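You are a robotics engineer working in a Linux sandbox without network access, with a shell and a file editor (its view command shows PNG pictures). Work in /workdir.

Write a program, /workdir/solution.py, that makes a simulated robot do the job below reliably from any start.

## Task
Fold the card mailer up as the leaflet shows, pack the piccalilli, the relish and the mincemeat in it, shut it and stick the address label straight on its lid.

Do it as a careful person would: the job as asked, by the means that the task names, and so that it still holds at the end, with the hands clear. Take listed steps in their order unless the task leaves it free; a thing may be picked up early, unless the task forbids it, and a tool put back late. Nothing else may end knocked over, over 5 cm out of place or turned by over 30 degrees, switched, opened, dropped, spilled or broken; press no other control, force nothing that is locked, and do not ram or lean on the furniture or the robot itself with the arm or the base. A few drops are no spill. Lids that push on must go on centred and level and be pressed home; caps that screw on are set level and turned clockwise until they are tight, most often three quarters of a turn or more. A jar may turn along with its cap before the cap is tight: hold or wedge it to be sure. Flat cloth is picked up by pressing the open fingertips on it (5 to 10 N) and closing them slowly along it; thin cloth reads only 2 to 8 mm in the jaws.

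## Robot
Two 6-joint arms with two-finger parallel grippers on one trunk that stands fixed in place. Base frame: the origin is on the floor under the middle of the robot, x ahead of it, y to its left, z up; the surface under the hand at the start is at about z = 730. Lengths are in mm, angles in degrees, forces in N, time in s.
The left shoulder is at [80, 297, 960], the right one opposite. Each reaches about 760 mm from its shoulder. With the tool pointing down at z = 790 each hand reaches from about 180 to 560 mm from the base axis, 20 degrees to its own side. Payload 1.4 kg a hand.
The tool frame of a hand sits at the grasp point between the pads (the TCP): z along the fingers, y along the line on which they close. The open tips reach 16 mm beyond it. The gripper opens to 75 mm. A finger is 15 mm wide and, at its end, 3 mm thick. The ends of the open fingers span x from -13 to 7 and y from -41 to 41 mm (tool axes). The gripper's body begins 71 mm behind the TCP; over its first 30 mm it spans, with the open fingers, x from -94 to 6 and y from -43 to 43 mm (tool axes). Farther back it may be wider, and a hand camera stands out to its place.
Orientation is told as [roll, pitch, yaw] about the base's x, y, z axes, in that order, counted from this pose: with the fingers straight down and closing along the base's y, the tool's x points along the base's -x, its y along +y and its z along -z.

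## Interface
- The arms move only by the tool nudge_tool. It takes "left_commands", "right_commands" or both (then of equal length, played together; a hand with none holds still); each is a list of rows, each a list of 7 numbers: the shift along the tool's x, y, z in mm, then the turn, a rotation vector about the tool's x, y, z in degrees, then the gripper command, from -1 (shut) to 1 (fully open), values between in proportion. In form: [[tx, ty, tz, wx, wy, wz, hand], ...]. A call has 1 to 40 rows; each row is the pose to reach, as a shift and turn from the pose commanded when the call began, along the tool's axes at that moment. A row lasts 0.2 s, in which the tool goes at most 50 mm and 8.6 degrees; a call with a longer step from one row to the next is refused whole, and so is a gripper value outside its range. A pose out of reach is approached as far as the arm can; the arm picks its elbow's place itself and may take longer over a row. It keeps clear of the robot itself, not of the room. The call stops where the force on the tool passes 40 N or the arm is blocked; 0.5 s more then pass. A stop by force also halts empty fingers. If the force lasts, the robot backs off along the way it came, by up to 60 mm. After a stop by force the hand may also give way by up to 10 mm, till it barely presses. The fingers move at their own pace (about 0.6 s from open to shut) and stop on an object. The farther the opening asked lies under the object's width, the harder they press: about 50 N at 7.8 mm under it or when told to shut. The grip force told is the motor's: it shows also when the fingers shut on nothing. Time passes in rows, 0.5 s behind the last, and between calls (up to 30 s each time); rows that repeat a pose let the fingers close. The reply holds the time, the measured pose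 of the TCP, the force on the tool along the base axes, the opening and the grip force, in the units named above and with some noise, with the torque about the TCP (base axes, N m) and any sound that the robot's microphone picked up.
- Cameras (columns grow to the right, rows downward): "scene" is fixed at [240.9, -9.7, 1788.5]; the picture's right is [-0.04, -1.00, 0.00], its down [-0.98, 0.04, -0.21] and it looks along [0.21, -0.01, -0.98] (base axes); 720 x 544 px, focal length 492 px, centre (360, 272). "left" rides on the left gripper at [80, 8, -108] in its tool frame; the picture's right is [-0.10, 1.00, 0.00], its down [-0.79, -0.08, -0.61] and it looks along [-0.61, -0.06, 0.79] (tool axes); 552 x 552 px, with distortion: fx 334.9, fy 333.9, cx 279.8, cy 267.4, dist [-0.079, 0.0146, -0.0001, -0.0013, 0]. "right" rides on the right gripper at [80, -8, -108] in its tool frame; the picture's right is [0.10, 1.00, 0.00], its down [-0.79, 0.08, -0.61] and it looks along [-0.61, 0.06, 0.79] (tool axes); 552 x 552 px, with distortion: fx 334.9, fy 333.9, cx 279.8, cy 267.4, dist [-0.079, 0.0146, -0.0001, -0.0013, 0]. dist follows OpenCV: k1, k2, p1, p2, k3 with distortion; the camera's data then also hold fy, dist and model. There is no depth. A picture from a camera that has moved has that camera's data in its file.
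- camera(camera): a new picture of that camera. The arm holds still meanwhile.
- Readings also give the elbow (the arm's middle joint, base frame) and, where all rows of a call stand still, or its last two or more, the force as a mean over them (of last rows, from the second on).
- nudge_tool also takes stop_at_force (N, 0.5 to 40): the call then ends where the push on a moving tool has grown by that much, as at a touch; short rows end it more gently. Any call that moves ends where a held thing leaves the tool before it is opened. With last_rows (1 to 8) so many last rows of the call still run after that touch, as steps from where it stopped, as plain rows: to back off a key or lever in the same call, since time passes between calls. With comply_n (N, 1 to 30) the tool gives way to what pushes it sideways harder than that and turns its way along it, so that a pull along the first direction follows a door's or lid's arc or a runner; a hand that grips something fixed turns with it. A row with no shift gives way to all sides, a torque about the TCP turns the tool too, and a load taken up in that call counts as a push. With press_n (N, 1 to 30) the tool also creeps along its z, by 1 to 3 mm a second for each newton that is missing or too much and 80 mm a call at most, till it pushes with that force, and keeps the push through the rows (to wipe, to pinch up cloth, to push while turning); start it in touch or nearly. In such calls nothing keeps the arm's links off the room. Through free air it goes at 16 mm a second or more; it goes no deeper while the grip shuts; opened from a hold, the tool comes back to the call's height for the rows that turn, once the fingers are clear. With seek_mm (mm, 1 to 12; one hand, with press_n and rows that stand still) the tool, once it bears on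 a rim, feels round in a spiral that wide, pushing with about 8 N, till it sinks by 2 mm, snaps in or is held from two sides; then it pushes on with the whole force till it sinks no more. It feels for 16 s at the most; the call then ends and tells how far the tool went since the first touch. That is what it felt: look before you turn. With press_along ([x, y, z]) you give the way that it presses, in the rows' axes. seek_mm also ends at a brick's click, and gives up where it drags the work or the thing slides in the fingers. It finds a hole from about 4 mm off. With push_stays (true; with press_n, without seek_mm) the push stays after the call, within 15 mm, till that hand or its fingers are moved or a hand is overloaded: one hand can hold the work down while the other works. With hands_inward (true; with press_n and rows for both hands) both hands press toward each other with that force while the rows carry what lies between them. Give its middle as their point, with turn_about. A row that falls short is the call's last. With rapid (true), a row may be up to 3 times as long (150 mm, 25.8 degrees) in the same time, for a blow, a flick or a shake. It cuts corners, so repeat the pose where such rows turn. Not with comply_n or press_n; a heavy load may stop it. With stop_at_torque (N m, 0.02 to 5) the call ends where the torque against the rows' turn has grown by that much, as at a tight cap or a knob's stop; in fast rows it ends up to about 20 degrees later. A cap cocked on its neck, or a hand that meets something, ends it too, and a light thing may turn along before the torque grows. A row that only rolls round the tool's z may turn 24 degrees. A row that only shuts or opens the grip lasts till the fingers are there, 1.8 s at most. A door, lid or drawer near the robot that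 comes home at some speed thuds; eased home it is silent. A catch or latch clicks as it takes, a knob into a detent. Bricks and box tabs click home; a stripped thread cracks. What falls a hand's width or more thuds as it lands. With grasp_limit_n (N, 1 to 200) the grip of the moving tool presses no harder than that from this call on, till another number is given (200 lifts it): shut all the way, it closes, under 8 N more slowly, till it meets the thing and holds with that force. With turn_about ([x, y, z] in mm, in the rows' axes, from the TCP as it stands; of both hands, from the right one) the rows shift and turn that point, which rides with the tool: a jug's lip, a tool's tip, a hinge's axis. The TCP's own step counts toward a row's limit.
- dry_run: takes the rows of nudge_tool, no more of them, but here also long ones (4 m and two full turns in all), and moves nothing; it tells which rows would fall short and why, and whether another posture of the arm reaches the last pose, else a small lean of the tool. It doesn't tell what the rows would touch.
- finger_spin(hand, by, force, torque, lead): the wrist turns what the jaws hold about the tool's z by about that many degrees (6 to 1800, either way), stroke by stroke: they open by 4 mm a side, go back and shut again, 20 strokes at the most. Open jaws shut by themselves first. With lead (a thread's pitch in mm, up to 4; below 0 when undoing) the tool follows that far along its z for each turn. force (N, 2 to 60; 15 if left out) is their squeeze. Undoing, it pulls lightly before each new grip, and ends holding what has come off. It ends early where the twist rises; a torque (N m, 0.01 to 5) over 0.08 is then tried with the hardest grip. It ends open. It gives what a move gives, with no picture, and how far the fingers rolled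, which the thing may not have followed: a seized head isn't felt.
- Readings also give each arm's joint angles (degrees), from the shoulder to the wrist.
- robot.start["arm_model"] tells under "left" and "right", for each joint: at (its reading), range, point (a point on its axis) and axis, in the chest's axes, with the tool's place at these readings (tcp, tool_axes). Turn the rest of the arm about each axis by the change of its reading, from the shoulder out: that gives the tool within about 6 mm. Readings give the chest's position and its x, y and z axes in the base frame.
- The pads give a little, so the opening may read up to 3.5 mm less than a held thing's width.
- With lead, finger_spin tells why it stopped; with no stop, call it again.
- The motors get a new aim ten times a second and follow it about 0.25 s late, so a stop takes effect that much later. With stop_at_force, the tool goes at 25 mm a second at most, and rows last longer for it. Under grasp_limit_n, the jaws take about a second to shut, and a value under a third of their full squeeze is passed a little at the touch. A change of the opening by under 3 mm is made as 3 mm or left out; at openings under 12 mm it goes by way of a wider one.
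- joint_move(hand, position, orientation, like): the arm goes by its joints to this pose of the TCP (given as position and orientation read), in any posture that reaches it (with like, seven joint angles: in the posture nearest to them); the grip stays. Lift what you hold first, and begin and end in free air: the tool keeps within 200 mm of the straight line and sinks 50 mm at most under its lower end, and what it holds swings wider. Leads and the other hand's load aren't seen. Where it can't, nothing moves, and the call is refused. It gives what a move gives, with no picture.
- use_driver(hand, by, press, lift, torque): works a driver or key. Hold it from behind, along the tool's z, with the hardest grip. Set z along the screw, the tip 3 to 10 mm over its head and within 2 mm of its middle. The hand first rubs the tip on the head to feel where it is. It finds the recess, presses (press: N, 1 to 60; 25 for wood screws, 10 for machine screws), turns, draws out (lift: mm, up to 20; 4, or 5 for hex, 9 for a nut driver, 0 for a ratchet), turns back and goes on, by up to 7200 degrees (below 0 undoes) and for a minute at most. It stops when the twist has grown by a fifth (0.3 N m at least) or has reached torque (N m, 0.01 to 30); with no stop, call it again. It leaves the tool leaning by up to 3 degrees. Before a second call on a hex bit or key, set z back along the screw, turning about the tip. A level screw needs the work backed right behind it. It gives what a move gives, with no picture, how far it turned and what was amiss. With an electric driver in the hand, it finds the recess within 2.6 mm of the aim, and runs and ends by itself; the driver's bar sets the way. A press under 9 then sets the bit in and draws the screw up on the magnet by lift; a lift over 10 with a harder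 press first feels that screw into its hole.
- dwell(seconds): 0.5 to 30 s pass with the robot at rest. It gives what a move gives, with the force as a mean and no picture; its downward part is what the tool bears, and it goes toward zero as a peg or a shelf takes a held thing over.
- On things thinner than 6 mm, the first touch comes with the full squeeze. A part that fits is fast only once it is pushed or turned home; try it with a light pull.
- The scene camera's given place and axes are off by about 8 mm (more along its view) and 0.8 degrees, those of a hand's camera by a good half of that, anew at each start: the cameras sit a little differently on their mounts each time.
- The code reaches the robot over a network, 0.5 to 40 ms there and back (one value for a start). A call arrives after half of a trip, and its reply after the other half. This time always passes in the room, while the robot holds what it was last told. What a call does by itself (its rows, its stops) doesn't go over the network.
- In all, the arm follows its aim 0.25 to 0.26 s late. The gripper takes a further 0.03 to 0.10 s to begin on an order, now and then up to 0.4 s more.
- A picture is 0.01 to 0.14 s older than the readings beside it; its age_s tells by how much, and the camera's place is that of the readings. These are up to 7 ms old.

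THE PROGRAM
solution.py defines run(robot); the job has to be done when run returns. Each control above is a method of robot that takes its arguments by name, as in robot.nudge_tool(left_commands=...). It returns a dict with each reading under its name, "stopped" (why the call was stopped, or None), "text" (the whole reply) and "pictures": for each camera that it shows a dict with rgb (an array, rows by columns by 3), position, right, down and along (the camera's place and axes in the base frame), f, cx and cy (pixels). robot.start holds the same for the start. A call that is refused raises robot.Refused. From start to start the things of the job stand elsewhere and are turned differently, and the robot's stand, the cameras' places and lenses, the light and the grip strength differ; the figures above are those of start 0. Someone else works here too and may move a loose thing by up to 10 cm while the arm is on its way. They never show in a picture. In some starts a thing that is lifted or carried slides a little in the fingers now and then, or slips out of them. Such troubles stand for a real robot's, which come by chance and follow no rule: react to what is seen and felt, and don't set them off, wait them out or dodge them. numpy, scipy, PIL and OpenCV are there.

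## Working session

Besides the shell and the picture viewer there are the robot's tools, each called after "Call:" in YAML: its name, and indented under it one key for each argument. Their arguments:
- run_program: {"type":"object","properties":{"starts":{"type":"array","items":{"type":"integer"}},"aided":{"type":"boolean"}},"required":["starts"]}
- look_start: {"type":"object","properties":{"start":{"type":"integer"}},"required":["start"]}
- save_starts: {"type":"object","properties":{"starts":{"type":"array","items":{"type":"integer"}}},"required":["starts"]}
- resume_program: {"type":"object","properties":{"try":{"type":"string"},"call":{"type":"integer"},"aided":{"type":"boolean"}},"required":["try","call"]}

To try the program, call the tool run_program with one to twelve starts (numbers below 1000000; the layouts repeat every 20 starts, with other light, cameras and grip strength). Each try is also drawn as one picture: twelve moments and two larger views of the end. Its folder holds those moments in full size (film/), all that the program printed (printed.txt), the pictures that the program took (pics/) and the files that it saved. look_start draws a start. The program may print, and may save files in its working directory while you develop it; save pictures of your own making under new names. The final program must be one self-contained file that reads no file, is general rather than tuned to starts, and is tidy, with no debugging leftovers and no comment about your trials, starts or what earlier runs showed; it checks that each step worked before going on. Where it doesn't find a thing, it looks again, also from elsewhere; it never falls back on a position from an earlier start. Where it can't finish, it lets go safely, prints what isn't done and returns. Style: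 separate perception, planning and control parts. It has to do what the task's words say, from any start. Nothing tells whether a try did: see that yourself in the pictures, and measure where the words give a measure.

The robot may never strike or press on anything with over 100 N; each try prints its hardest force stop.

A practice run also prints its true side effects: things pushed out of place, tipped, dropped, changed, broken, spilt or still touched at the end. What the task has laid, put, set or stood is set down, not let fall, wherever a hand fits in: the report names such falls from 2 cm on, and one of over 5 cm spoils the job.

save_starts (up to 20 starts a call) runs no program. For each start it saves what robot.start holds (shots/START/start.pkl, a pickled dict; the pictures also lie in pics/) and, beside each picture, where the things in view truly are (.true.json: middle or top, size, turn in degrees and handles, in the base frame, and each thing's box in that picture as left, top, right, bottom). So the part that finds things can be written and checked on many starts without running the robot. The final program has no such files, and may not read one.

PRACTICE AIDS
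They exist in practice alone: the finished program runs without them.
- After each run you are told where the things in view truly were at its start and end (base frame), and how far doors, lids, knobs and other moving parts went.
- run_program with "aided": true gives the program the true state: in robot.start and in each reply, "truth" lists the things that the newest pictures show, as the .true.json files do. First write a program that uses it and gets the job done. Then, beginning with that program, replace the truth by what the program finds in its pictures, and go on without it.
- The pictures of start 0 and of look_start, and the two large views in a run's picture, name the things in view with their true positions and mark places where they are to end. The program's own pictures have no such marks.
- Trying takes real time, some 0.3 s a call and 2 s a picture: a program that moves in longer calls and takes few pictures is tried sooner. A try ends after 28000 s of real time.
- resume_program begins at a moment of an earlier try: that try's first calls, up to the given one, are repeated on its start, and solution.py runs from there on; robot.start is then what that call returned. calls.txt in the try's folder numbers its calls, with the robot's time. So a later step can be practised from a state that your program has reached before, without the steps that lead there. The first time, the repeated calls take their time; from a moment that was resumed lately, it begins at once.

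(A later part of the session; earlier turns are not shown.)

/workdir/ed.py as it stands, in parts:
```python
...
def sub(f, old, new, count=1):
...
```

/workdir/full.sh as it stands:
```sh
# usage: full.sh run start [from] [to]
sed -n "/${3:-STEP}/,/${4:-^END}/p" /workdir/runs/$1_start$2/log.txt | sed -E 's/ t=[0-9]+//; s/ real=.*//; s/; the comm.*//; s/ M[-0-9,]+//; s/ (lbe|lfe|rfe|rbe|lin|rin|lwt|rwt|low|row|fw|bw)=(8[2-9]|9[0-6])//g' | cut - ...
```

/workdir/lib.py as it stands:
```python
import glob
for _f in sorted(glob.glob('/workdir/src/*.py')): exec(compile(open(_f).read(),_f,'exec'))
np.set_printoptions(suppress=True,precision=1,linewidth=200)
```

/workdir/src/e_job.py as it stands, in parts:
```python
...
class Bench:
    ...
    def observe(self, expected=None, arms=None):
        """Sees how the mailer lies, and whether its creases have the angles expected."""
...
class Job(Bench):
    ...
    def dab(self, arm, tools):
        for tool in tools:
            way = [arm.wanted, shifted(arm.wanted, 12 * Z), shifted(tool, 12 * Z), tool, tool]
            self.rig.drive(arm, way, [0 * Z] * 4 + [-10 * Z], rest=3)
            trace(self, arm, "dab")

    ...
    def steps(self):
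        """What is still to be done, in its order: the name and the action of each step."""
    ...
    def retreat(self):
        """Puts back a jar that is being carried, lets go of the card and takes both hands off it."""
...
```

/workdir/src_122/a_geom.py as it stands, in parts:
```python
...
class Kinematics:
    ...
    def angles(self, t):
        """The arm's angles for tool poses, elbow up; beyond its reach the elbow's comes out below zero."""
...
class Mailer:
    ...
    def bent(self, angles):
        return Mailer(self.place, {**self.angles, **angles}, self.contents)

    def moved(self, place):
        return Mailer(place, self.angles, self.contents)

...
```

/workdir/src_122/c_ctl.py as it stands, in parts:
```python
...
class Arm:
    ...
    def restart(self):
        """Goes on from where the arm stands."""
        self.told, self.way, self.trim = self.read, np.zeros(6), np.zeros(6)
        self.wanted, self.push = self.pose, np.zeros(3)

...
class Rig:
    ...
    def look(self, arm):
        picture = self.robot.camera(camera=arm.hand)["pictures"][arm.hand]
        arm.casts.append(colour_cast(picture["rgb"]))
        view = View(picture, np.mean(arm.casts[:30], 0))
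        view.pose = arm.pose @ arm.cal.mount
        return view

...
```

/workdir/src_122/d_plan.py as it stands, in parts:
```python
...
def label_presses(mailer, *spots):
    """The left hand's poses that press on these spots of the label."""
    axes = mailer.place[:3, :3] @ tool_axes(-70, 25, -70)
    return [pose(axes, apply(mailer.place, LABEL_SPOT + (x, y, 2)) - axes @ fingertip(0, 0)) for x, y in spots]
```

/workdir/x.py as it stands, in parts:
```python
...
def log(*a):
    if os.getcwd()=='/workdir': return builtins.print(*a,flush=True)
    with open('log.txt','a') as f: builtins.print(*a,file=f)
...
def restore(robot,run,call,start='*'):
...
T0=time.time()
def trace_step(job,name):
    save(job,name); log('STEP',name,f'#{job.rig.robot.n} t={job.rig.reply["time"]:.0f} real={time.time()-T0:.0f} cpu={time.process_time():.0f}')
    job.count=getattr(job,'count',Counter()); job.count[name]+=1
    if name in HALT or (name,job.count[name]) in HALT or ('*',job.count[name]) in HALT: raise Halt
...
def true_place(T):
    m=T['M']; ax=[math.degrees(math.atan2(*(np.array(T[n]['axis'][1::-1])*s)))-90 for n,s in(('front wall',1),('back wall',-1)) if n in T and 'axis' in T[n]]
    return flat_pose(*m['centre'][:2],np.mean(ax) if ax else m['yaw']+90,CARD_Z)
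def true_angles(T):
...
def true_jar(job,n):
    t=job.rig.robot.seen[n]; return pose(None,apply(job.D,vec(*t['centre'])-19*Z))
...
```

Call:
run_program:
  starts: [411,416,417]
  aided: true

```text
start 411: the program ran to its end; ended at 1330 s after 620 calls; force stops 0; side effects: none; picture: runs/123_start411/film.png
truly, at the start (base frame, mm): card mailer middle [402.0, -32.0, 740.0], turned -91.0 degrees; piccalilli middle [368.0, 295.0, 758.0], turned 176.0 degrees; card mailer inside top [406.0, -32.0, 742.0], turned -91.0 degrees; relish middle [497.0, 307.0, 758.0], turned -91.0 degrees; mincemeat middle [634.0, 323.0, 758.0], turned -16.0 degrees; address label middle [514.0, -368.0, 814.0], turned -91.0 degrees; card mailer front wall middle [324.0, -31.0, 740.0], turned to 0.0 degrees (shut 90.0, open 0.0); card mailer right front ear middle [324.0, -141.0, 740.0], turned to -0.0 degrees (shut 90.0, open 0.0); card mailer left front ear middle [326.0, 79.0, 740.0], turned to -0.0 degrees (shut 90.0, open 0.0); card mailer right outer wall middle [401.0, -149.0, 740.0], turned to 0.0 degrees (shut 90.0, open 0.0); card mailer left outer wall middle [403.0, 86.0, 740.0], turned to 0.0 degrees (shut 90.0, open 0.0); card mailer right wall top middle [400.0, -179.0, 740.0], turned to -0.0 degrees (shut 90.0, open 0.0); card mailer left wall top middle [403.0, 116.0, 740.0], turned to -0.0 degrees (shut 90.0, open 0.0); parcel project board middle [469.0, -32.0, 734.0], turned -91.0 degrees; card mailer back wall middle [480.0, -32.0, 740.0], turned to -0.0 degrees (shut 90.0, open 0.0); card mailer right inner wall middle [400.0, -208.0, 740.0], turned to -0.0 degrees (shut 90.0, open 0.0)
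truly, at the end (base frame, mm): address label middle [385.0, 14.0, 793.0], turned -89.0 degrees; label feeder middle [567.0, -369.0, 776.0], turned -90.0 degrees; card mailer left wall top middle [386.0, 129.0, 793.0], turned to 91.4 degrees (shut 90.0, open 0.0); card mailer left outer wall middle [386.0, 132.0, 767.0], turned to 89.5 degrees (shut 90.0, open 0.0); card mailer left inner wall middle [386.0, 125.0, 768.0], turned to 87.9 degrees (shut 90.0, open 0.0); card mailer left lid wing middle [387.0, 120.0, 772.0], turned to 92.5 degrees (shut 90.0, open 0.0)
truly, parts that move: card mailer front wall turns from 90 (shut) to 0 (open) degrees: 0 at the start, 0 to 135.6 on the way, 89.3 at the end; card mailer right front ear turns from 90 (shut) to 0 (open) degrees: -0 at the start, -2.4 to 164.3 on the way, 89.4 at the end; card mailer left front ear turns from 90 (shut) to 0 (open) degrees: -0 at the start, -2.4 to 165.9 on the way, 89.4 at the end; card mailer right outer wall turns from 90 (shut) to 0 (open) degrees: 0 at the start, 0 to 90.5 on the way, 89.5 at the end; card mailer left outer wall turns from 90 (shut) to 0 (open) degrees: 0 at the start, -1.8 to 90.5 on the way, 89.5 at the end; card mailer right wall top turns from 90 (shut) to 0 (open) degrees: -0 at the start, -0 to 98.6 on the way, 83.2 at the end; card mailer left wall top turns from 90 (shut) to 0 (open) degrees: -0 at the start, -0.2 to 99.1 on the way, 91.4 at the end; card mailer back wall turns from 90 (shut) to 0 (open) degrees: -0 at the start, -0 to 151.9 on the way, 91.2 at the end

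start 416: the program ran to its end; ended at 854 s after 343 calls; force stops 0; side effects: none; picture: runs/123_start416/film.png
truly, at the start (base frame, mm): card mailer middle [285.0, -53.0, 740.0], turned -90.0 degrees; piccalilli middle [245.0, 297.0, 758.0], turned 142.0 degrees; card mailer inside top [289.0, -53.0, 742.0], turned -90.0 degrees; relish middle [209.0, 186.0, 758.0], turned 102.0 degrees; mincemeat middle [515.0, 282.0, 758.0], turned 1.0 degrees; address label middle [399.0, -389.0, 814.0], turned -90.0 degrees; card mailer left inner wall middle [287.0, 123.0, 740.0], turned to -0.0 degrees (shut 90.0, open 0.0); card mailer left wall top middle [286.0, 94.0, 740.0], turned to -0.0 degrees (shut 90.0, open 0.0); card mailer right back ear middle [361.0, -164.0, 740.0], turned to 0.0 degrees (shut 90.0, open 0.0); card mailer right outer wall middle [285.0, -171.0, 740.0], turned to 0.0 degrees (shut 90.0, open 0.0); card mailer left outer wall middle [286.0, 64.0, 740.0], turned to 0.0 degrees (shut 90.0, open 0.0); card mailer back wall middle [364.0, -54.0, 740.0], turned to -0.0 degrees (shut 90.0, open 0.0); parcel project board middle [352.0, -54.0, 734.0], turned -90.0 degrees; card mailer right wall top middle [284.0, -201.0, 740.0], turned to -0.0 degrees (shut 90.0, open 0.0); card mailer left back ear middle [363.0, 56.0, 740.0], turned to 0.0 degrees (shut 90.0, open 0.0); card mailer right inner wall middle [284.0, -230.0, 740.0], turned to -0.0 degrees (shut 90.0, open 0.0)
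truly, at the end (base frame, mm): card mailer middle [365.0, -29.0, 740.0], turned -88.0 degrees; piccalilli middle [245.0, 297.0, 758.0], turned 142.0 degrees; card mailer inside top [369.0, -29.0, 742.0], turned -88.0 degrees; relish middle [340.0, 321.0, 758.0], turned 132.0 degrees; mincemeat middle [515.0, 282.0, 758.0], turned 1.0 degrees; address label middle [399.0, -389.0, 814.0], turned -90.0 degrees; card mailer right lid wing middle [407.0, -124.0, 843.0], turned to 31.6 degrees (shut 90.0, open 0.0); card mailer left lid wing middle [410.0, 71.0, 844.0], turned to 2.4 degrees (shut 90.0, open 0.0); card mailer tuck flap middle [409.0, -28.0, 916.0], turned to -1.4 degrees (shut 90.0, open 0.0); card mailer lid middle [414.0, -27.0, 843.0], turned to 5.2 degrees (shut 90.0, open 0.0); card mailer right front ear middle [327.0, -118.0, 772.0], turned to 89.5 degrees (shut 90.0, open 0.0); card mailer left front ear middle [321.0, 57.0, 772.0], turned to 89.5 degrees (shut 90.0, open 0.0); card mailer left back ear middle [391.0, 58.0, 766.0], turned to 92.6 degrees (shut 90.0, open 0.0); card mailer right back ear middle [397.0, -114.0, 766.0], turned to 92.6 degrees (shut 90.0, open 0.0); card mailer right inner wall middle [370.0, -205.0, 742.0], turned to 0.5 degrees (shut 90.0, open 0.0); card mailer right wall top middle [369.0, -176.0, 741.0], turned to 0.7 degrees (shut 90.0, open 0.0)
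truly, parts that move: card mailer left inner wall turns from 90 (shut) to 0 (open) degrees: -0 at the start, -0 to 0.6 on the way, 0.4 at the end; card mailer left wall top turns from 90 (shut) to 0 (open) degrees: -0 at the start, -0.4 to 0.6 on the way, 0 at the end; card mailer right back ear turns from 90 (shut) to 0 (open) degrees: 0 at the start, -32.5 to 160.2 on the way, 92.6 at the end; card mailer right outer wall turns from 90 (shut) to 0 (open) degrees: 0 at the start, 0 to 0.9 on the way, 0.5 at the end; card mailer left outer wall turns from 90 (shut) to 0 (open) degrees: 0 at the start, -0.4 to 1.2 on the way, 0 at the end; card mailer back wall turns from 90 (shut) to 0 (open) degrees: -0 at the start, -0 to 150 on the way, 88.9 at the end; card mailer right wall top turns from 90 (shut) to 0 (open) degrees: -0 at the start, -0 to 0.7 on the way, 0.7 at the end; card mailer left back ear turns from 90 (shut) to 0 (open) degrees: 0 at the start, -14.2 to 160.1 on the way, 92.6 at the end
Could not fold the right wall: the right hand has no room at [ 333. -100.  749.].
Could not fold the right wall: the right hand has no room at [ 333. -100.  749.].
Could not fold the right wall: the right hand has no room at [ 333. -100.  749.].
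Could not fold the right wall: the right hand has no room at [ 333. -100.  749.].

start 417: the program ran to its end; ended at 1397 s after 638 calls; force stops 0; side effects: none; picture: runs/123_start417/film.png
truly, at the start (base frame, mm): card mailer middle [386.0, 6.0, 740.0], turned -89.0 degrees; piccalilli middle [308.0, 261.0, 758.0], turned -16.0 degrees; card mailer inside top [390.0, 6.0, 742.0], turned -89.0 degrees; relish middle [486.0, 203.0, 758.0], turned 110.0 degrees; mincemeat middle [657.0, 334.0, 755.0], turned -104.0 degrees; address label middle [507.0, -327.0, 814.0], turned -89.0 degrees; card mailer right front ear middle [311.0, -105.0, 740.0], turned to -0.0 degrees (shut 90.0, open 0.0); card mailer front wall middle [308.0, 5.0, 740.0], turned to 0.0 degrees (shut 90.0, open 0.0); card mailer right outer wall middle [388.0, -112.0, 740.0], turned to 0.0 degrees (shut 90.0, open 0.0); card mailer right wall top middle [388.0, -141.0, 740.0], turned to -0.0 degrees (shut 90.0, open 0.0); card mailer right inner wall middle [389.0, -170.0, 740.0], turned to -0.0 degrees (shut 90.0, open 0.0); card mailer left front ear middle [308.0, 114.0, 740.0], turned to -0.0 degrees (shut 90.0, open 0.0); card mailer right back ear middle [464.0, -103.0, 740.0], turned to 0.0 degrees (shut 90.0, open 0.0); parcel project board middle [453.0, 7.0, 734.0], turned -89.0 degrees; card mailer back wall middle [464.0, 7.0, 740.0], turned to -0.0 degrees (shut 90.0, open 0.0); card mailer left outer wall middle [384.0, 123.0, 740.0], turned to 0.0 degrees (shut 90.0, open 0.0)
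truly, at the end (base frame, mm): address label middle [379.0, 22.0, 793.0], turned -87.0 degrees; label feeder middle [561.0, -327.0, 776.0], turned -88.0 degrees; card mailer left wall top middle [383.0, 127.0, 794.0], turned to 90.1 degrees (shut 90.0, open 0.0); card mailer left outer wall middle [383.0, 130.0, 767.0], turned to 89.5 degrees (shut 90.0, open 0.0); card mailer left inner wall middle [383.0, 123.0, 768.0], turned to 89.1 degrees (shut 90.0, open 0.0); card mailer left lid wing middle [384.0, 117.0, 772.0], turned to 94.1 degrees (shut 90.0, open 0.0)
truly, parts that move: card mailer right front ear turns from 90 (shut) to 0 (open) degrees: -0 at the start, -1.8 to 157.4 on the way, 89.4 at the end; card mailer front wall turns from 90 (shut) to 0 (open) degrees: 0 at the start, 0 to 135.2 on the way, 89.3 at the end; card mailer right outer wall turns from 90 (shut) to 0 (open) degrees: 0 at the start, 0 to 90.5 on the way, 89.5 at the end; card mailer right wall top turns from 90 (shut) to 0 (open) degrees: -0 at the start, -0 to 97.8 on the way, 85.1 at the end; card mailer right inner wall turns from 90 (shut) to 0 (open) degrees: -0 at the start, -0 to 109.9 on the way, 94.1 at the end; card mailer left front ear turns from 90 (shut) to 0 (open) degrees: -0 at the start, -1.8 to 159.9 on the way, 89.4 at the end; card mailer right back ear turns from 90 (shut) to 0 (open) degrees: 0 at the start, -32.5 to 159.4 on the way, 89.4 at the end; card mailer back wall turns from 90 (shut) to 0 (open) degrees: -0 at the start, -0 to 150 on the way, 91.2 at the end
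```

```bash
cd /workdir && sed -n '/    def side_strokes(self/,/    def fold_side(self/p;/    def right_back_wall(self/,/^$/p' src/e_job.py; sed -n '/STEP fold the left ears/,$p' runs/123_start416/log.txt | sed -E 's/ t=[0-9]+//; s/real=.*//' | grep -vE "^ +s l" | cut -c1-170 | tail -n +8 | head -24; for s in 411 417; do sed -n '/STEP stick/,$p' runs/123_start$s/log.txt | grep -vE "SEE|END|STEP" | sed -E 's/ t=[0-9]+//' | cut -c1-90 | head -9; done; grep -h "call " runs/123_*/log.txt | grep -v click | cut -c1-200 | head -8
```

```text
    def right_back_wall(self):
        """Pushes the back wall upright, so that its ears lie low enough for the side walls to go over them."""
        arm, holder, touches = self.right, self.left, lid_push(self.mailer, (135, -55), 98)
        hold, (tools,) = self.plan_hold([self.stroke(arm, touches)], pressing(self.mailer, "base", (-22, -8), (20, 45), 12))
        self.hold(holder, hold, 12)
        self.go(arm, drawn_back(tools[0], 40), 0)
        self.reach(arm, touches[:1], tools[:1])
        self.sweep(arm, touches[1:], tools[1:])
        self.set_crease(arm, 4)
        self.back_off(arm, [tools[0], drawn_back(tools[0], 40)], 6)
        self.let_go(holder)
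        self.observe({"back wall": 89})

    def side_strokes(self, side, mailer):
        arm = self.rig.arms[side]
        turns = gripping(mailer.direction("base", Y), -Z, range(-40, 41, 5), range(-56, 57, 4))
        return [self.stroke(arm, side_touches(mailer, side, -22, roll_steps(mailer, side)), turns, turning=22),
                self.stroke(arm, [wall_top_touch(mailer, side)])]

    def roll_side_wall(self, side, strokes, paths):
        """While the other hand holds the mailer, takes a side flap up, rolls it over the ears and presses it home."""
        arm = self.rig.arms[side]
        rig, holder, mailer, clicks = self.rig, self.rig.other(arm), self.mailer, self.rig.clicks
        (rolling, (top,)), (tools, (press,)) = (stroke.touches for stroke in strokes), paths
        if mailer.angles[side + " outer wall"] < 22:
            self.carry(holder, heeled(mailer, side, 8.5).place)
        self.go(arm, drawn_back(tools[0], 55), rolling[0].width)
        self.reach(arm, rolling[:2], tools[:2])
        self.carry(holder, mailer.place, 4)
        drift = self.drift(holder)
        for touch, tool in zip(rolling[2:-1], tools[2:-1]):
            self.reach(arm, [touch], [shifted(tool, drift)], 8)
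            trace(self, arm, " roll")
            if arm.width > touch.width + 8:
                raise Trouble("the flap is caught between the fingers")
            if np.linalg.norm(touch.push[:2]) > 1.5:
                arm.insist()
            else:
                arm.trim = arm.trim / 2
        arm.tip = fingertip(0, 0)
        self.lock_side_wall(arm, tools[-1], rolling[-1].width, clicks)
        self.release(arm, 30, 65)
        trace(self, arm, "released")
        self.mailer, press = rolled(self.mailer, side, 90, 180), shifted(press, self.drift(holder))
        self.go(arm, shifted(press, 12 * Z), top.width)
        rig.settle(arm)
        self.reach(arm, [top._replace(push=-2 * Z), top], [press] * 2, 6)
        trace(self, arm, "pressed")
        self.let_go(arm)

    def lock_side_wall(self, arm, tool, width, clicks):
        """Squeezes the rolled wall shut and strokes it downward, till its tab clicks into the floor."""
        rig = self.rig
        for _ in range(3):
            pinch = shifted(tool, self.drift(rig.other(arm)))
            rig.move(arm, pinch, width=0, rest=5, grasp_limit_n=200)
            trace(self, arm, "squeeze")
            rig.grip(arm, width)
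            if rig.clicks == clicks:
                rig.drive(arm, [shifted(pinch, 20 * Z), pinch] * 2, [3 * Z, -4 * Z] * 2, 5, rest=2)
                trace(self, arm, "rub")
            if rig.clicks > clicks:
                break

    def fold_side(self, side):
 SEE #285 M361,-19,741 y-82 t0 bw=82 fw=72 lbe=28 lfe=89 lid=2 rbe=93 rfe=90 rlw=32 | err 0,-1,0 
STEP fold the left ears #285 
   plan r 24 |-60/20/30 |60/32/-100 80/32/-80
  hold r -23,1,0 m -3,0,-1 F 0,-1,-15 w0 M361,-20,740 bw=82 lfe=89 lid=2
  set l 42,72,9 m -3,9,-10 F 3,-13,-3 w44 M371,-27,741 y-89 bw=90 lbe=113 lfe=95 llw=15 lid=3
  off l 45,119,56 m 5,0,-2 F -1,1,1 w44 M371,-27,740 bw=86 lbe=64 lfe=90 llw=3 lid=2
 SEE #302 M365,-29,740 y-88 t0 bw=84 fw=68 lbe=64 lfe=90 llw=3 lid=2 rbe=93 rfe=90 rlw=32 | err -1,0,0 
STEP fold the left ears #302 
   plan r 16 |-60/20/30 |60/32/-80 60/32/-80
  hold r -24,1,0 m -4,1,-1 F 0,-1,-15 w0 M365,-29,740 y-88 bw=84 fw=68
  set l 44,65,19 m 1,2,-1 F 1,-2,0 w44 bw=72 lbe=160
  off l 28,108,65 m 3,-1,-1 F -1,2,2 w44 lbe=93
 SEE #318 M364,-29,740 y-88 t0 bw=72 fw=67 lbe=93 lfe=90 llw=2 lid=2 rbe=93 rfe=90 rlw=32 | err 0,0,0 
STEP right the back wall #318 
   plan l 11 |-90/20/0 |-40/32/120 -60/32/120
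  hold l -8,19,2 m 0,-1,1 F 0,0,-13 w0 M364,-29,740 fw=67
   s r 64,-57,76 m -3,-2,-5 F 0,0,0 w0 bw=85
   s r 50,-57,80 m 5,-2,-2 F -2,0,0 w0 bw=93 lid=7
  set r 49,-56,81 m 5,-1,-1 F -2,0,1 w0 
 SEE #335 M365,-29,740 y-88 t0 bw=89 fw=67 lbe=93 lfe=90 llw=2 lid=5 rbe=93 rfe=90 rlw=32 | err -1,0,0 tf~3 rin~-4
STEP fold the right wall #335 
PRINT Could not fold the right wall: the right hand has no room at [ 333. -100.  749.].
 SEE #337 M365,-29,740 y-88 t0 bw=89 fw=67 lbe=93 lfe=90 llw=2 lid=5 rbe=93 rfe=90 rlw=32 | err -2,0,0 tf~3
STEP fold the right wall #337 
 LABEL True err 0,1,1,0 0
  at r 119,-406,75 m 0,0,-2 F 0,0,0 w44  L 514,-368,814 -91.0 0
  got r 114,-403,120 m 0,3,-1 F 0,0,0 w0  L 514,-365,863 -89.0 27
 NOTE skew [ -0.3 -22.2  61.7  -6.3   6.8  -2.8]
  true L 387,17,804 -93.0 9 M -1.2
 NOTE skew [  0.8 -20.1  62.3 -11.    4.1   4.5]
  true L 387,21,805 -86.0 11 M -1.2
 NOTE skew [ -3.8 -22.4  60.9  -5.3   3.6  -1.2]
  true L 383,15,802 -92.0 6 M -1.2
 LABEL True err 2,1,2,0 0
  at r 118,-365,79 m 2,-1,1 F 0,0,0 w44 lbe=89 lfe=89 lid=91 L 507,-327,814 -89.0 0
  got r 110,-364,118 m -1,1,-5 F 0,0,0 w0  L 503,-326,853 -87.0 26
 NOTE skew [ -1.9 -18.8  58.3 -10.3  -1.9   0.4]
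  true L 380,22,803 -91.0 11 M -1.3
  hold l 17,7,56 m -1,2,1 F 0,0,-9 w0 y-92 lid=92 L 381,22,804 -91.0 9
  dab l 18,-19,56 m 0,1,1 F 0,0,-11 w0  L 381,23,804 -92.0 15
  dab l 19,-48,56 m 1,0,1 F 0,0,-11 w0  L 381,22,804 -92.0 28
  dab l 19,7,56 m 1,2,1 F 0,-1,-11 w0  L 379,23,802 -86.0 12
   call 21 nudge_tool left hand out of reach, approached as far as the arm can: row 17 (row 17: the arm would meet the robot's body; short by 2.0 mm and 5.0 degrees)
   call 552 nudge_tool stopped in row 5 (right hand): the held thing left the tool; the commanded pose is now the measured one
   call 297 nudge_tool right hand out of reach, approached as far as the arm can: row 1 (row 1: the arm can't take that pose from this posture; short by 0.0 mm and 4.0 degrees)
   call 583 nudge_tool stopped in row 6 (right hand): the held thing left the tool; the commanded pose is now the measured one
```

```bash
cd /workdir && cat > t.py <<'E'
from ed import sub
sub('e','''        self.dab(helper, label_presses(mailer, (18, 0), (18, -28), (18, 25)))
''','')
sub('e','(0, 0), (-18, -28), (-18, 0), (-18, 28)))','(0, 0), (-18, -28), (18, -28), (-18, 28)))')
sub('e','for attempt in range(4):\n            if attempt:','for attempt in range(6):\n            if attempt:')
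sub('e','if abs(skew) < 2.8:','if abs(skew) < 2.8 + 0.3 * attempt:')
sub('e',('        unsure = False\n        while self.steps():','    def withdraw'),'''        unsure = False
        while self.steps():
            name, action = ("look again", self.observe) if unsure else self.steps()[0]
            self.tries[name] += 1
            if self.tries[name] > (40 if unsure else 12):
                return
            try:
                trace_step(self, name)
                self.last_step = self.last_step if unsure else name
                action()
                unsure = False
            except Exception as trouble:
                trace_error(trouble)
                print(f"Could not {name}: {trouble}.")
                self.retreat()
                unsure = True

''')
sub('e','''        return steps + [(f"fold the {side} wall", True, self.fold_side, side) for side in silent + sorted(loose, key=rolls.get)]
''','''        loose.sort(key=lambda side: rolls[side] + max(mailer.angles[side + " lid wing"] - 10, 0) / 12)
        return steps + [(f"fold the {side} wall", True, self.fold_side, side) for side in silent + loose]
''')
E
python t.py; python - <<'E'
s=open('x.py').read()
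s=s.replace("def trace_step(job,name):\n","def trace_step(job,name):\n    if name=='look again': return\n")
s+='''
def adopt(robot,run,step,start):
    """takes over a moment of an unlogged try, with the calibration of a logged try on the same start"""
    call=re.findall(rf'STEP {step} #(\\d+) ',open(glob.glob(f'/workdir/runs/{run:03d}_*start{start}')[0]+'/log.txt').read())[0]
    job=restore(robot,run,int(call),start); rig=job.rig
    for a in rig.arms.values(): a.opening=75. if a.width>70 else a.width; a.restart(); a.unsure=True; rig.look(a)
    T=rig.robot.fresh
    job.mailer=job.mailer.moved(job.D@true_place(T)).bent(true_angles(T))
    for n in job.jars: job.jars[n]=true_jar(job,n)
    job.observe()
    return job
'''
open('x.py','w').write(s)
E
sed -n '/STEP fold the back wall/,/STEP fold the left ears/p' runs/123_start416/log.txt | sed -E 's/ t=[0-9]+//; s/real=.*//' | cut -c1-130 | tail -n 19; sed -n '/    def fold_ears(self/,/^$/p' src/e_job.py; sed -n '/^def .*ear/,/^$/p' src/d_plan.py;  awk '$1>=432 && $1<=480 {printf "%s %s %s; ",$1,$2,substr($4,1,1)}' runs/122_start411/calls.txt
```

```text
  hold l -19,29,2 m 1,4,1 F 0,-1,-17 w0 M354,-10,740 bw=67
   s r -30,-81,18 m 1,-4,-6 F -1,1,2 w44 fw=75 rfe=118
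   s r -41,-70,18 m -2,-5,-3 F -1,1,2 w44 fw=70 rfe=152
  set r -42,-66,20 m -3,-1,-1 F -1,1,2 w44 rfe=156
  off r -20,-108,66 m 4,1,-3 F -1,-1,1 w44 rfe=90
   s r 36,-85,16 m 2,-13,-7 F 1,6,-4 w44 bw=82 rbe=113 rfe=92
   s r 46,-74,9 m 2,-12,-10 F 0,5,0 w44 M366,-1,740 y-82 bw=83 rbe=104 rfe=102
  set r 44,-62,14 m 0,0,-5 F -2,3,4 w44 M366,-2,740 bw=77 fw=69 lid=3 rbe=122 rfe=124 rlw=69
  off r 38,-122,53 m 3,-3,-5 F 0,0,1 w44 bw=75 fw=67 rbe=69 rfe=90
 SEE #242 M366,-2,740 y-82 t0 bw=75 fw=67 lbe=-14 lid=5 rbe=69 rfe=90 rlw=36 | err -1,1,0 
STEP fold the right ears #242 
   plan l 23 |60/10/0 |20/45/40 20/45/40
  hold l -18,2,3 m 1,2,2 F 0,0,-17 w0 lid=5
   s r 37,-71,23 m 1,-1,1 F 1,1,-1 w44 bw=70 rbe=137 rlw=32
   s r 45,-63,20 m 1,0,1 F 1,1,-1 w44 bw=68 fw=68 rbe=159
  set r 45,-62,21 m 1,0,2 F 1,1,-1 w44 rbe=160
  off r 4,-96,59 m 4,2,1 F -2,-3,3 w44 rbe=93
 SEE #260 M366,-2,740 y-82 t0 bw=68 fw=67 lbe=-14 lid=5 rbe=93 rfe=90 rlw=32 | err 0,0,0 
STEP fold the left ears #260 
    def fold_ears(self, side):
        arm = self.rig.arms[side]
        holder, mailer = self.rig.other(arm), self.mailer
        ends = self.open_ears(side)
        strokes = [ear_stroke(mailer, side, end, 155 if end == "back" else 150) for end in ends]
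        holds = pressing(mailer, "base", (-20, 0, 20), holder.side * vec(0, 25, 50), 16)
        hold, paths = self.plan_hold([self.stroke(arm, touches) for touches in strokes], holds)
        self.hold(holder, hold, 16)
        for end, touches, tools in zip(ends, strokes, paths):
            self.go(arm, drawn_back(tools[0], 50), 44)
            self.reach(arm, touches[:1], tools[:1])
            self.reach(arm, touches[1:-2], tools[1:-2], 9)
            self.sweep(arm, touches[-2:], tools[-2:])
            self.set_crease(arm, 3)
            self.back_off(arm, tools[-2:-4:-1] + [drawn_back(tools[-3], 50)])
            trace(self, arm, "off")
            self.mailer = self.mailer.bent({f"{side} {end} ear": 88})
        self.let_go(holder)
        self.observe({f"{side} {end} ear": 85 for end in ends})

def nearness(margin):
    return np.where(margin < -8, np.inf, 0.1 * np.maximum(10 - margin, 0) ** 2)

def bearing(arm, point):
    return math.degrees(math.atan2(point[1] - arm.kin.base[1], point[0] - arm.kin.base[0]))

def clear_of_jars(place, jars, side):
    """This place of the mailer, moved away from the jars that would hinder a hand at one side of it."""
    spots = [apply(inverse(place), jar[:3, 3]) for jar in jars]
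    nearest = min([side * y for x, y, _ in spots if abs(x + 20) < 130 and side * y > 0], default=999)
    return shifted(place, -side * np.clip(320 - nearest, 0, 120) * Y)

def bearing_low(touch, name, foot, most):
    """The touch with a liking for postures that bear far from the panel's crease and near the crease at its parent's
    foot, so that the parent does not give way instead."""
    panel, depths = PANELS[name], np.arange(16, -36, -3)
    _, low_x, _, thick = (np.interp(-depths, -FINGER_SECTIONS[:, 0], column) for column in FINGER_SECTIONS.T)
    edges = np.vstack([np.c_[x + 0 * depths, touch.finger * (touch.width / 2 + y * thick), depths]
                       for x in (low_x, 7) for y in (0, 1)])

def ear_stroke(mailer, side, end, top):
    """An open finger goes behind an ear and swings it in. The back wall, and the lid with it, may rise meanwhile."""
    name, s, e = f"{side} {end} ear", SIDES[side], 1 if end == "back" else -1
    rest, touches = mailer.angles[name], []
    for angle in np.linspace(rest, top, int((top - rest) / 26) + 2):
        bent = mailer.bent({name: angle, end + " wall": np.interp(angle, (50, 150), (78, 62))})
        spot = (e * np.interp(angle, (0, 90), (69, 66)), s * 117)
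        touch = face_touch(bent, name, spot, CREASE_MOMENT["ear"] / 30 * (angle - rest) / 110, width=44.0, finger=-s * e)
        risen = [mailer.bent({name: 180, "back wall": 96})] if end == "back" and 20 < angle < 120 and rest < 50 else []
        touches.append(bearing_low(touch._replace(other_shapes=risen), name, 51.5, 1.15))
    first = touches[0]
    overhang = (first.mailer.point(name, e * 98, s * 112, 0) - mailer.point(name, e * 98, s * 112, 0)) @ first.into
    back = unit(first.into * (1, 1, 0)) * (9 + max(overhang, 0))
    return [first._replace(point=first.point - back, mailer=mailer)] + touches

432 961.4 n; 433 962.6 n; 434 963.7 n; 435 965.0 n; 436 969.9 n; 437 970.6 j; 438 971.8 n; 439 973.1 n; 440 973.9 j; 441 975.0 n; 442 980.2 n; 443 981.0 j; 444 982.1 n; 445 988.8 n; 446 990.5 n; 447 993.0 n; 448 994.6 n; 449 995.3 n; 450 996.0 n; 451 997.3 n; 452 1001.5 n; 453 1004.1 n; 454 1004.1 c; 455 1004.1 c; 456 1009.0 n; 457 1009.0 c; 458 1015.8 n; 459 1017.8 n; 460 1017.8 c; 461 1019.2 n; 462 1020.5 n; 463 1021.6 n; 464 1022.7 n; 465 1023.8 n; 466 1024.9 n; 467 1027.3 n; 468 1028.8 n; 469 1033.5 n; 470 1036.7 n; 471 1037.8 n; 472 1038.9 n; 473 1040.1 n; 474 1041.2 n; 475 1042.3 n; 476 1043.5 n; 477 1044.6 n; 478 1045.9 n; 479 1056.9 n; 480 1058.2 n; 
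```

```bash
cd /workdir && ls && wc -l src/*.py && cat x.py
```

```text
__pycache__
all.sh
build.py
col.py
crop.py
dev.py
dev_resume.py
dev_solution.py
ed.py
fj.py
fm.py
full.sh
lagck.py
last.sh
lay.py
lay2.py
lg.sh
lib.py
mont.py
ob.py
one.sh
pics
rg.py
rgs.py
runs
sets.sh
sh.py
shots
solution.py
src
src_080
src_088
src_092
src_098
src_109
src_112
src_115
src_120
src_122
st.sh
start0
sum.sh
sw.py
t.py
t2.py
tab.py
tab2.py
tr.sh
v
x.py
   324 src/a_geom.py
   297 src/b_see.py
   226 src/b_see2.py
   178 src/b_see3.py
   283 src/c_ctl.py
   766 src/d_plan.py
   970 src/e_job.py
  3044 total
# helpers for experiments only
import sys; sys.path.insert(0,'/workdir')
import lib
from lib import *
import pickle, json, builtins, os, time, glob, traceback
QUIET=set(); HALT=set(); REAL=set()
def truth(r):
    return {t['name'].replace('card mailer ','').replace('card mailer','M'):t for t in r.get('truth',[])}
KEYS=['time','_position','_orientation','_ft_force','_moment','_width','_grip_force','_joint','_elbow','chest','joints allow','mean force','stops so far']
def extra(r): return ' | '.join(l for l in r['text'].split('\n') if not any(k in l.split(':')[0] for k in KEYS))
def log(*a):
    if os.getcwd()=='/workdir': return builtins.print(*a,flush=True)
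    with open('log.txt','a') as f: builtins.print(*a,file=f)
def I(v): return ','.join(str(int(round(x))) for x in v)
class Tap:
    """counts calls so that a saved state can be resumed"""
    def __init__(s,robot,n=0): s._r=robot; s.n=n; s.start=robot.start; s.Refused=robot.Refused; s.seen=truth(robot.start); s.fresh={}
    def __getattr__(s,k):
        f=getattr(s._r,k)
        def g(**kw):
            r=f(**kw); s.n+=1; s.seen.update(truth(r)); s.fresh={**s.fresh,**truth(r)} if k=='camera' else truth(r)
            if r.get('stopped') or (k=='nudge_tool' and extra(r)): log('   call',s.n,k,extra(r)[:230])
            return r
        return g
class Fake:
    Refused=KeyboardInterrupt
    def __init__(s,n): s.n=n; s.t=0; s.fresh={}
    def camera(s,camera): return {}
    def dwell(s,seconds): s.t+=seconds; s.n+=1
def fake_send(self,commands,**o):
    rows=max(len(c) for c in commands.values()); self.robot.t+=rows*.2+.5; self.robot.n+=1; self.clicks+=1
    for a,c in commands.items():
        g=min(platform_gap(t,a.opening) for t in c)
        if g<3: log('   PLATFORM gap',a.hand,round(g))
        b=self.other(a); g=arms_margin(a,np.array(c),a.opening,Stance(b,b.told[None],b.opening)).min()
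        if g<-10: log('   ARMS',a.hand,round(g),self.robot.n)
        a.told=c[-1]; a.q=a.cal.motor_angles(a.kin.solve(a.wanted),a.lead); a.width=41 if o.get('grasp_limit_n')==30 or (a.opening==0 and a.width==41) else a.opening
    self.reply={**self.reply,'time':round(self.robot.t,1),'truth':[],'stopped':None}
def go_fake(): Rig.send=fake_send; Rig.note=lambda s,r: r; Rig.look=lambda s,a: type("V",(),{"pose":a.pose@a.cal.mount}); lib.find_board=lambda v,p: Block(p,(-130.5,264),(-430,430),(-12,-3)); lib.find_label=lambda v,z: shifted(SHUTTING_PLACE,LABEL_SPOT)
def isfake(job): return isinstance(job.rig.robot,Fake)
def save(job,name):
    if isfake(job): return
    r=job.rig.robot; job.rig.robot=None; job.seen=r.seen; rep=job.rig.reply; job.rig.reply={k:v for k,v in rep.items() if k!='pictures'}
    for a in job.rig.arms.values():
        if a.cal.ends: a.cal.ends[0].rgb=a.cal.ends[0].image=None
    pickle.dump((job,r.n),open(f'at{r.n}.pkl','wb')); job.rig.robot=r; job.rig.reply=rep
def restore(robot,run,call,start='*'):
    job,n=pickle.load(open(glob.glob(f'/workdir/runs/{run:03d}_*start{start}')[0]+f'/at{call}.pkl','rb'))
    job.tries=getattr(job,"tries",Counter()); job.count=Counter()
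    for name in re.findall(rf'STEP (.*) #{call} ',open(glob.glob(f'/workdir/runs/{run:03d}_*start{start}')[0]+'/log.txt').read())[-1:]: job.tries[name]-=int(job.tries[name]>0)
    job.handy=getattr(job,'handy',set()); job.upset=getattr(job,'upset',getattr(job,'dropped',set())); job.last_roll=getattr(job,'last_roll',None); job.last_step=getattr(job,'last_step',None)
    for a in job.rig.arms.values(): a.casts=getattr(a,'casts',[np.ones(3)])
    if robot is None: job.rig.robot=Fake(n); job.rig.robot.seen=job.seen; go_fake()
    else: job.rig.robot=Tap(robot,n); job.rig.note(robot.start); job.rig.robot.seen={**job.seen,**job.rig.robot.seen}
    return job
def layout(s):
    seen={}
    for f in glob.glob(f'/workdir/shots/{s}/pics/*.true.json'):
        d=json.load(open(f)); seen.update(truth({'truth':d if isinstance(d,list) else d.get('things',d)}))
    return seen
def fake_job(s):
    r=Fake(0); r.start=pickle.load(open(f'/workdir/shots/{s}/start.pkl','rb')); r.seen=layout(s); go_fake()
    job=Job(r); [(a.cal.set(x),a.restart()) for a,x in zip((job.left,job.right),pickle.load(open('/workdir/v/xs.pkl','rb')).get(int(s),[]))]; job.mailer=Mailer(true_place(r.seen)); job.D=np.eye(4); job.park(job.left,job.right); job.explore()
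    return job
ab=lambda n:{'lid':'lid','left inner wall':'lin','right inner wall':'rin'}.get(n) or ''.join(w[0] for w in n.split())
def state(T):
    m=T.get('M')
    return (f"M{I(m['centre'])} y{m['yaw']:.0f} t{m['tilt']:.0f} " if m else '')+' '.join(f"{ab(n)}={t:.0f}" for n,t in sorted(true_angles(T).items()) if abs(t)>1.4)
def at(R,p,pt=(0,0,16)): return pose(R,np.asarray(p,float)-R@np.asarray(pt,float))
def felt(a):
    tool,points,axes=a.kin.chain(a.links)
    J=np.cross(axes,apply(tool,a.tip)-points)/1000
    lag=a.lag; eff=a.STIFFNESS*(lag-a.FRICTION*a.way); s=a.STIFFNESS*a.FRICTION
    return np.linalg.lstsq(J/s[:,None],eff/s,rcond=None)[0]
_last={}
def changes(job):
    out=[]
    for t in state(job.rig.robot.fresh).split():
        k=t.split('=')[0] if '=' in t else t[0]
        if _last.get(k)!=t: out.append(t)
        _last[k]=t
    return ' '.join(out)
def labelstate(job):
    t=job.rig.robot.fresh.get('address label')
    return ['L',I(t['centre']),t['yaw'],t['tilt']] if t and job.last_step=='stick the label on' else []
def trace(job,a,s=''):
    if isfake(job) or s.strip() in QUIET: return
    log(' ',s,f't={job.rig.reply["time"]:.0f}',a.hand[0],I(apply(inverse(job.mailer.place),a.at)),'m',I(a.miss),'F',I(felt(a)),f'w{a.width:.0f}',changes(job),*labelstate(job))
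def describe(t):
    z=t[:3,2]; lean=float(lean_of(t[:3,:3])); tw=math.degrees(math.atan2(z[1],z[0]))
    R=turn(np.cross(heading(tw),Z),lean).T@t[:3,:3]@TOOL_DOWN if lean>.1 else t[:3,:3]@TOOL_DOWN
    return f"{yaw_of(R):.0f}/{lean:.0f}/{tw if lean>.1 else 0:.0f}"
def trace_plan(arm,cost,*paths):
    log('   plan',arm.hand[0],f'{cost:.0f}',*([] if 'plan' in QUIET else ['|'+describe(p[0])+(' '+describe(p[-1]) if len(p)>1 else '') for p in paths]))
class Halt(BaseException): pass
T0=time.time()
def trace_step(job,name):
    if name=='look again': return
    save(job,name); log('STEP',name,f'#{job.rig.robot.n} t={job.rig.reply["time"]:.0f} real={time.time()-T0:.0f} cpu={time.process_time():.0f}')
    job.count=getattr(job,'count',Counter()); job.count[name]+=1
    if name in HALT or (name,job.count[name]) in HALT or ('*',job.count[name]) in HALT: raise Halt
lib.trace_error=lambda e: isinstance(e,Trouble) or log('CRASH',traceback.format_exc()[-700:])
lib.trace_fit=lambda a: a>.75 or log(' NOTE agreement',round(a,2))
lib.trace,lib.trace_plan,lib.trace_step=trace,trace_plan,trace_step
lib.print=lambda *a: (log('PRINT',*a),os.getcwd()=='/workdir' or builtins.print(*a))
# ---------------------------------------------------------------- truth stand-ins
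def true_place(T):
    m=T['M']; ax=[math.degrees(math.atan2(*(np.array(T[n]['axis'][1::-1])*s)))-90 for n,s in(('front wall',1),('back wall',-1)) if n in T and 'axis' in T[n]]
    return flat_pose(*m['centre'][:2],np.mean(ax) if ax else m['yaw']+90,CARD_Z)
def true_angles(T):
    A={n:t['now'] for n,t in T.items() if n in PANELS and 'now' in t}
    R=true_place(T)[:3,:3] if 'M' in T else np.eye(3)
    for s,k in SIDES.items():
        for e,g in (('front',-1),('back',1)):
            if f'{s} {e} ear' in A: a=k*np.array(T[f'{s} {e} ear']['axis'])@R; A.setdefault(e+' wall',math.degrees(math.atan2(g*a[2],a[0])))
    for s,k in SIDES.items():
        if s+' lid wing' in A and 'back wall' in A: a=k*np.array(T[s+' lid wing']['axis'])@R; A.setdefault('lid',(math.degrees(math.atan2(a[2],a[0]))+60)%360-60-A['back wall'])
    return A
def true_jar(job,n):
    t=job.rig.robot.seen[n]; return pose(None,apply(job.D,vec(*t['centre'])-19*Z))
def true_label(job):
    t=job.rig.robot.seen['address label']; return job.D@flat_pose(*t['centre'][:2],t['yaw']+90,t['centre'][2])
def keep(job,kind,views,**more):
    if isfake(job): return
    r=job.rig.robot; vs=[{**{k:v for k,v in w.__dict__.items() if k in('f','centre','dist','given','pose','hand','width')},'png':cv2.imencode('.png',w.rgb,[cv2.IMWRITE_PNG_COMPRESSION,1])[1]} for w in views]
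    pickle.dump(dict(views=vs,mailer=job.mailer,fresh=r.fresh,seen=dict(r.seen),D=getattr(job,'D',None),jars=dict(job.jars),label=job.label,board=job.board,hands={h:(a.pose,a.width) for h,a in job.rig.arms.items()},**more),open(f'{kind}{r.n:04d}.pkl','wb'))
def _label(job,views):
    job.label=true_label(job); job.feeder=Block(job.label,(-8,113),(-60,58),(-75,0)); return True
def _jar(job,views,name,**k):
    if name not in job.jars and name not in job.mailer.contents: job.jars[name]=true_jar(job,name)
    if name in job.jars and well_packed(name,inverse(job.mailer.place)@job.jars[name]): job.mailer=job.mailer.filled({**job.mailer.contents,name:JAR_SLOTS[name]}); del job.jars[name]
    return 0
def _mailer(job,views,before):
    if isfake(job):
        if any(is_locked(job.mailer,s) for s in SIDES): job.mailer=job.mailer.bent({'front wall':90,'back wall':90})
        return True
    T=job.rig.robot.fresh
    job.mailer=job.mailer.moved(job.D@true_place(T) if 'M' in T else job.mailer.place).bent(true_angles(T))
def _wrap(kind,standin,after=None):
    real=getattr(Job,'see_'+kind,None)
    def f(job,views,*a,**k):
        if isfake(job): return standin(job,views,*a,**k)
        if k.get('worst')!=5: keep(job,kind,views,args=a[:1])
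        job.out=out=real(job,views,*a,**k)
        if after: after(job,*a[:1],**k)
        return out
    setattr(Job,'see_'+kind,f)
def _after_mailer(job,*a):
    T=job.rig.robot.fresh; m=job.mailer; err=''
    if True:
        A=true_angles(T); bad={n:t for n,t in A.items() if abs(t-m.angles[n])>12 and 'top' not in n and 'inner' not in n}
        err=' '.join(f"{ab(n)}~{m.angles[n]:.0f}" for n in PANELS if (abs(A[n]-m.angles[n])>4 if n in A else abs(m.angles[n]-a[0].angles[n])>4))
        if 'M' in T:
            e=untwist(inverse(job.D@true_place(T))@m.place)[[0,1,5]]; err='| err '+I(e)+' '+err
            if (np.abs(e).max()>5 or bad) and 'fix' in REAL: err+=' VISIONFAIL'; _mailer(job,None,None)
        else: err=I([*m.place[:2,3],yaw_of(m.place)])+' '+err
    log(' SEE',f'#{job.rig.robot.n}',state(T),err)
def _after_jar(job,n,worst=np.inf,**k):
    t=job.rig.robot.seen.get(n); j=job.jars.get(n); c=job.mailer.contents.get(n)
    p=j[:3,3] if j is not None else job.mailer.point('base',*c,0) if c is not None else 0*Z
    e=p-true_jar(job,n)[:3,3] if t else 0*Z
    if worst!=5 or (np.abs(e).max()>10 and _last.get(n)!=I(e)): _last[n]=I(e); log(' JAR',f'#{job.rig.robot.n}',n[:4],'in '+I(c) if c is not None else I(p),'LYING'*int(j is not None and j[2,2]<.9),f'fit {job.out:.0f}','err',I(e),'tilt '+str(t['tilt']) if t and t['tilt']>2 else '')
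def _after_label(job,*a):
    t=job.rig.robot.seen.get('address label')
    if t and job.label is not None: log(' LABEL',job.out,'err',I(untwist(inverse(true_label(job))@job.label)[[0,1,2,5]]),t['tilt'])
_wrap('label',_label,_after_label); _wrap('jar',_jar,_after_jar); _wrap('mailer',_mailer,_after_mailer); _wrap('loose_label',lambda *a:0,lambda job,*a:log('  true',*labelstate(job),'M',round(yaw_of(job.mailer.place),1)))
lib.trace_note=lambda *a: log(' NOTE',*a)
def start(robot):
    job=Job(Tap(robot)); job.survey(); T=job.rig.robot.seen
    if T: job.D=job.mailer.place@inverse(true_place(T)); log('frame',I(apply(job.D,job.mailer.place[:3,3])-job.mailer.place[:3,3]),f'{yaw_of(job.D):.1f}')
    log('sightings',[len(a.cal.sightings) for a in job.rig.arms.values()],[a.cal.ends is not None for a in job.rig.arms.values()])
    job.explore(); return job
def finish(job):
    try: job.work(); job.withdraw()
    except Halt: log('HALT')
    except Exception: log('CRASH',traceback.format_exc()[-700:])
    T=job.rig.robot.seen; save(job,'end')
    log('END',f'#{job.rig.robot.n} t={job.rig.reply["time"]:.0f} real={time.time()-T0:.0f}',[n for n,_ in job.steps()][:1],*([] if isfake(job) or not T else [state(T),[(I(T[n]['centre']),T[n]['yaw'],T[n]['tilt']) for n in JARS+('address label',)]]))
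def why(job,a,t,turns=None,n=6):
    turns=ANY_WAY if turns is None else turns
    c=t.liking(turns) if t.liking else np.zeros(len(turns)); ok=np.isfinite(c); tools=touching(turns,t)[ok]
    q=a.kin.solve(tools); sl=a.cal.slack(q); room=Room([t.mailer],job.things()); cloud=room.cloud; f,r=margins(a,tools,t.width,room)
    print(t.point,'liked',ok.sum(),'reach',(sl>4).sum(),'room',((sl>4)&(r>-8)).sum())
    for i in np.argsort(-np.minimum(2*(sl-4),r+8))[:n]:
        T=tools[i:i+1]; b=a.kin.forearm(T)
        print('  ',describe(tools[i]),'slack',round(sl[i]),q[i].round(0),'fing',round(f[i]),'rest',round(r[i]),'plat',round(platform_gap(tools[i],t.width)),'platball',round((PLATFORM.distance(b)-Kinematics.RADII).min()),'body',hand_gaps(T,t.width,cloud)[1].round(0),'ball',ball_gaps(b,cloud).round(0))

def adopt(robot,run,step,start):
    """takes over a moment of an unlogged try, with the calibration of a logged try on the same start"""
    call=re.findall(rf'STEP {step} #(\d+) ',open(glob.glob(f'/workdir/runs/{run:03d}_*start{start}')[0]+'/log.txt').read())[0]
    job=restore(robot,run,int(call),start); rig=job.rig
    for a in rig.arms.values(): a.opening=75. if a.width>70 else a.width; a.restart(); a.unsure=True; rig.look(a)
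    T=rig.robot.fresh
    job.mailer=job.mailer.moved(job.D@true_place(T)).bent(true_angles(T))
    for n in job.jars: job.jars[n]=true_jar(job,n)
    job.observe()
    return job
```

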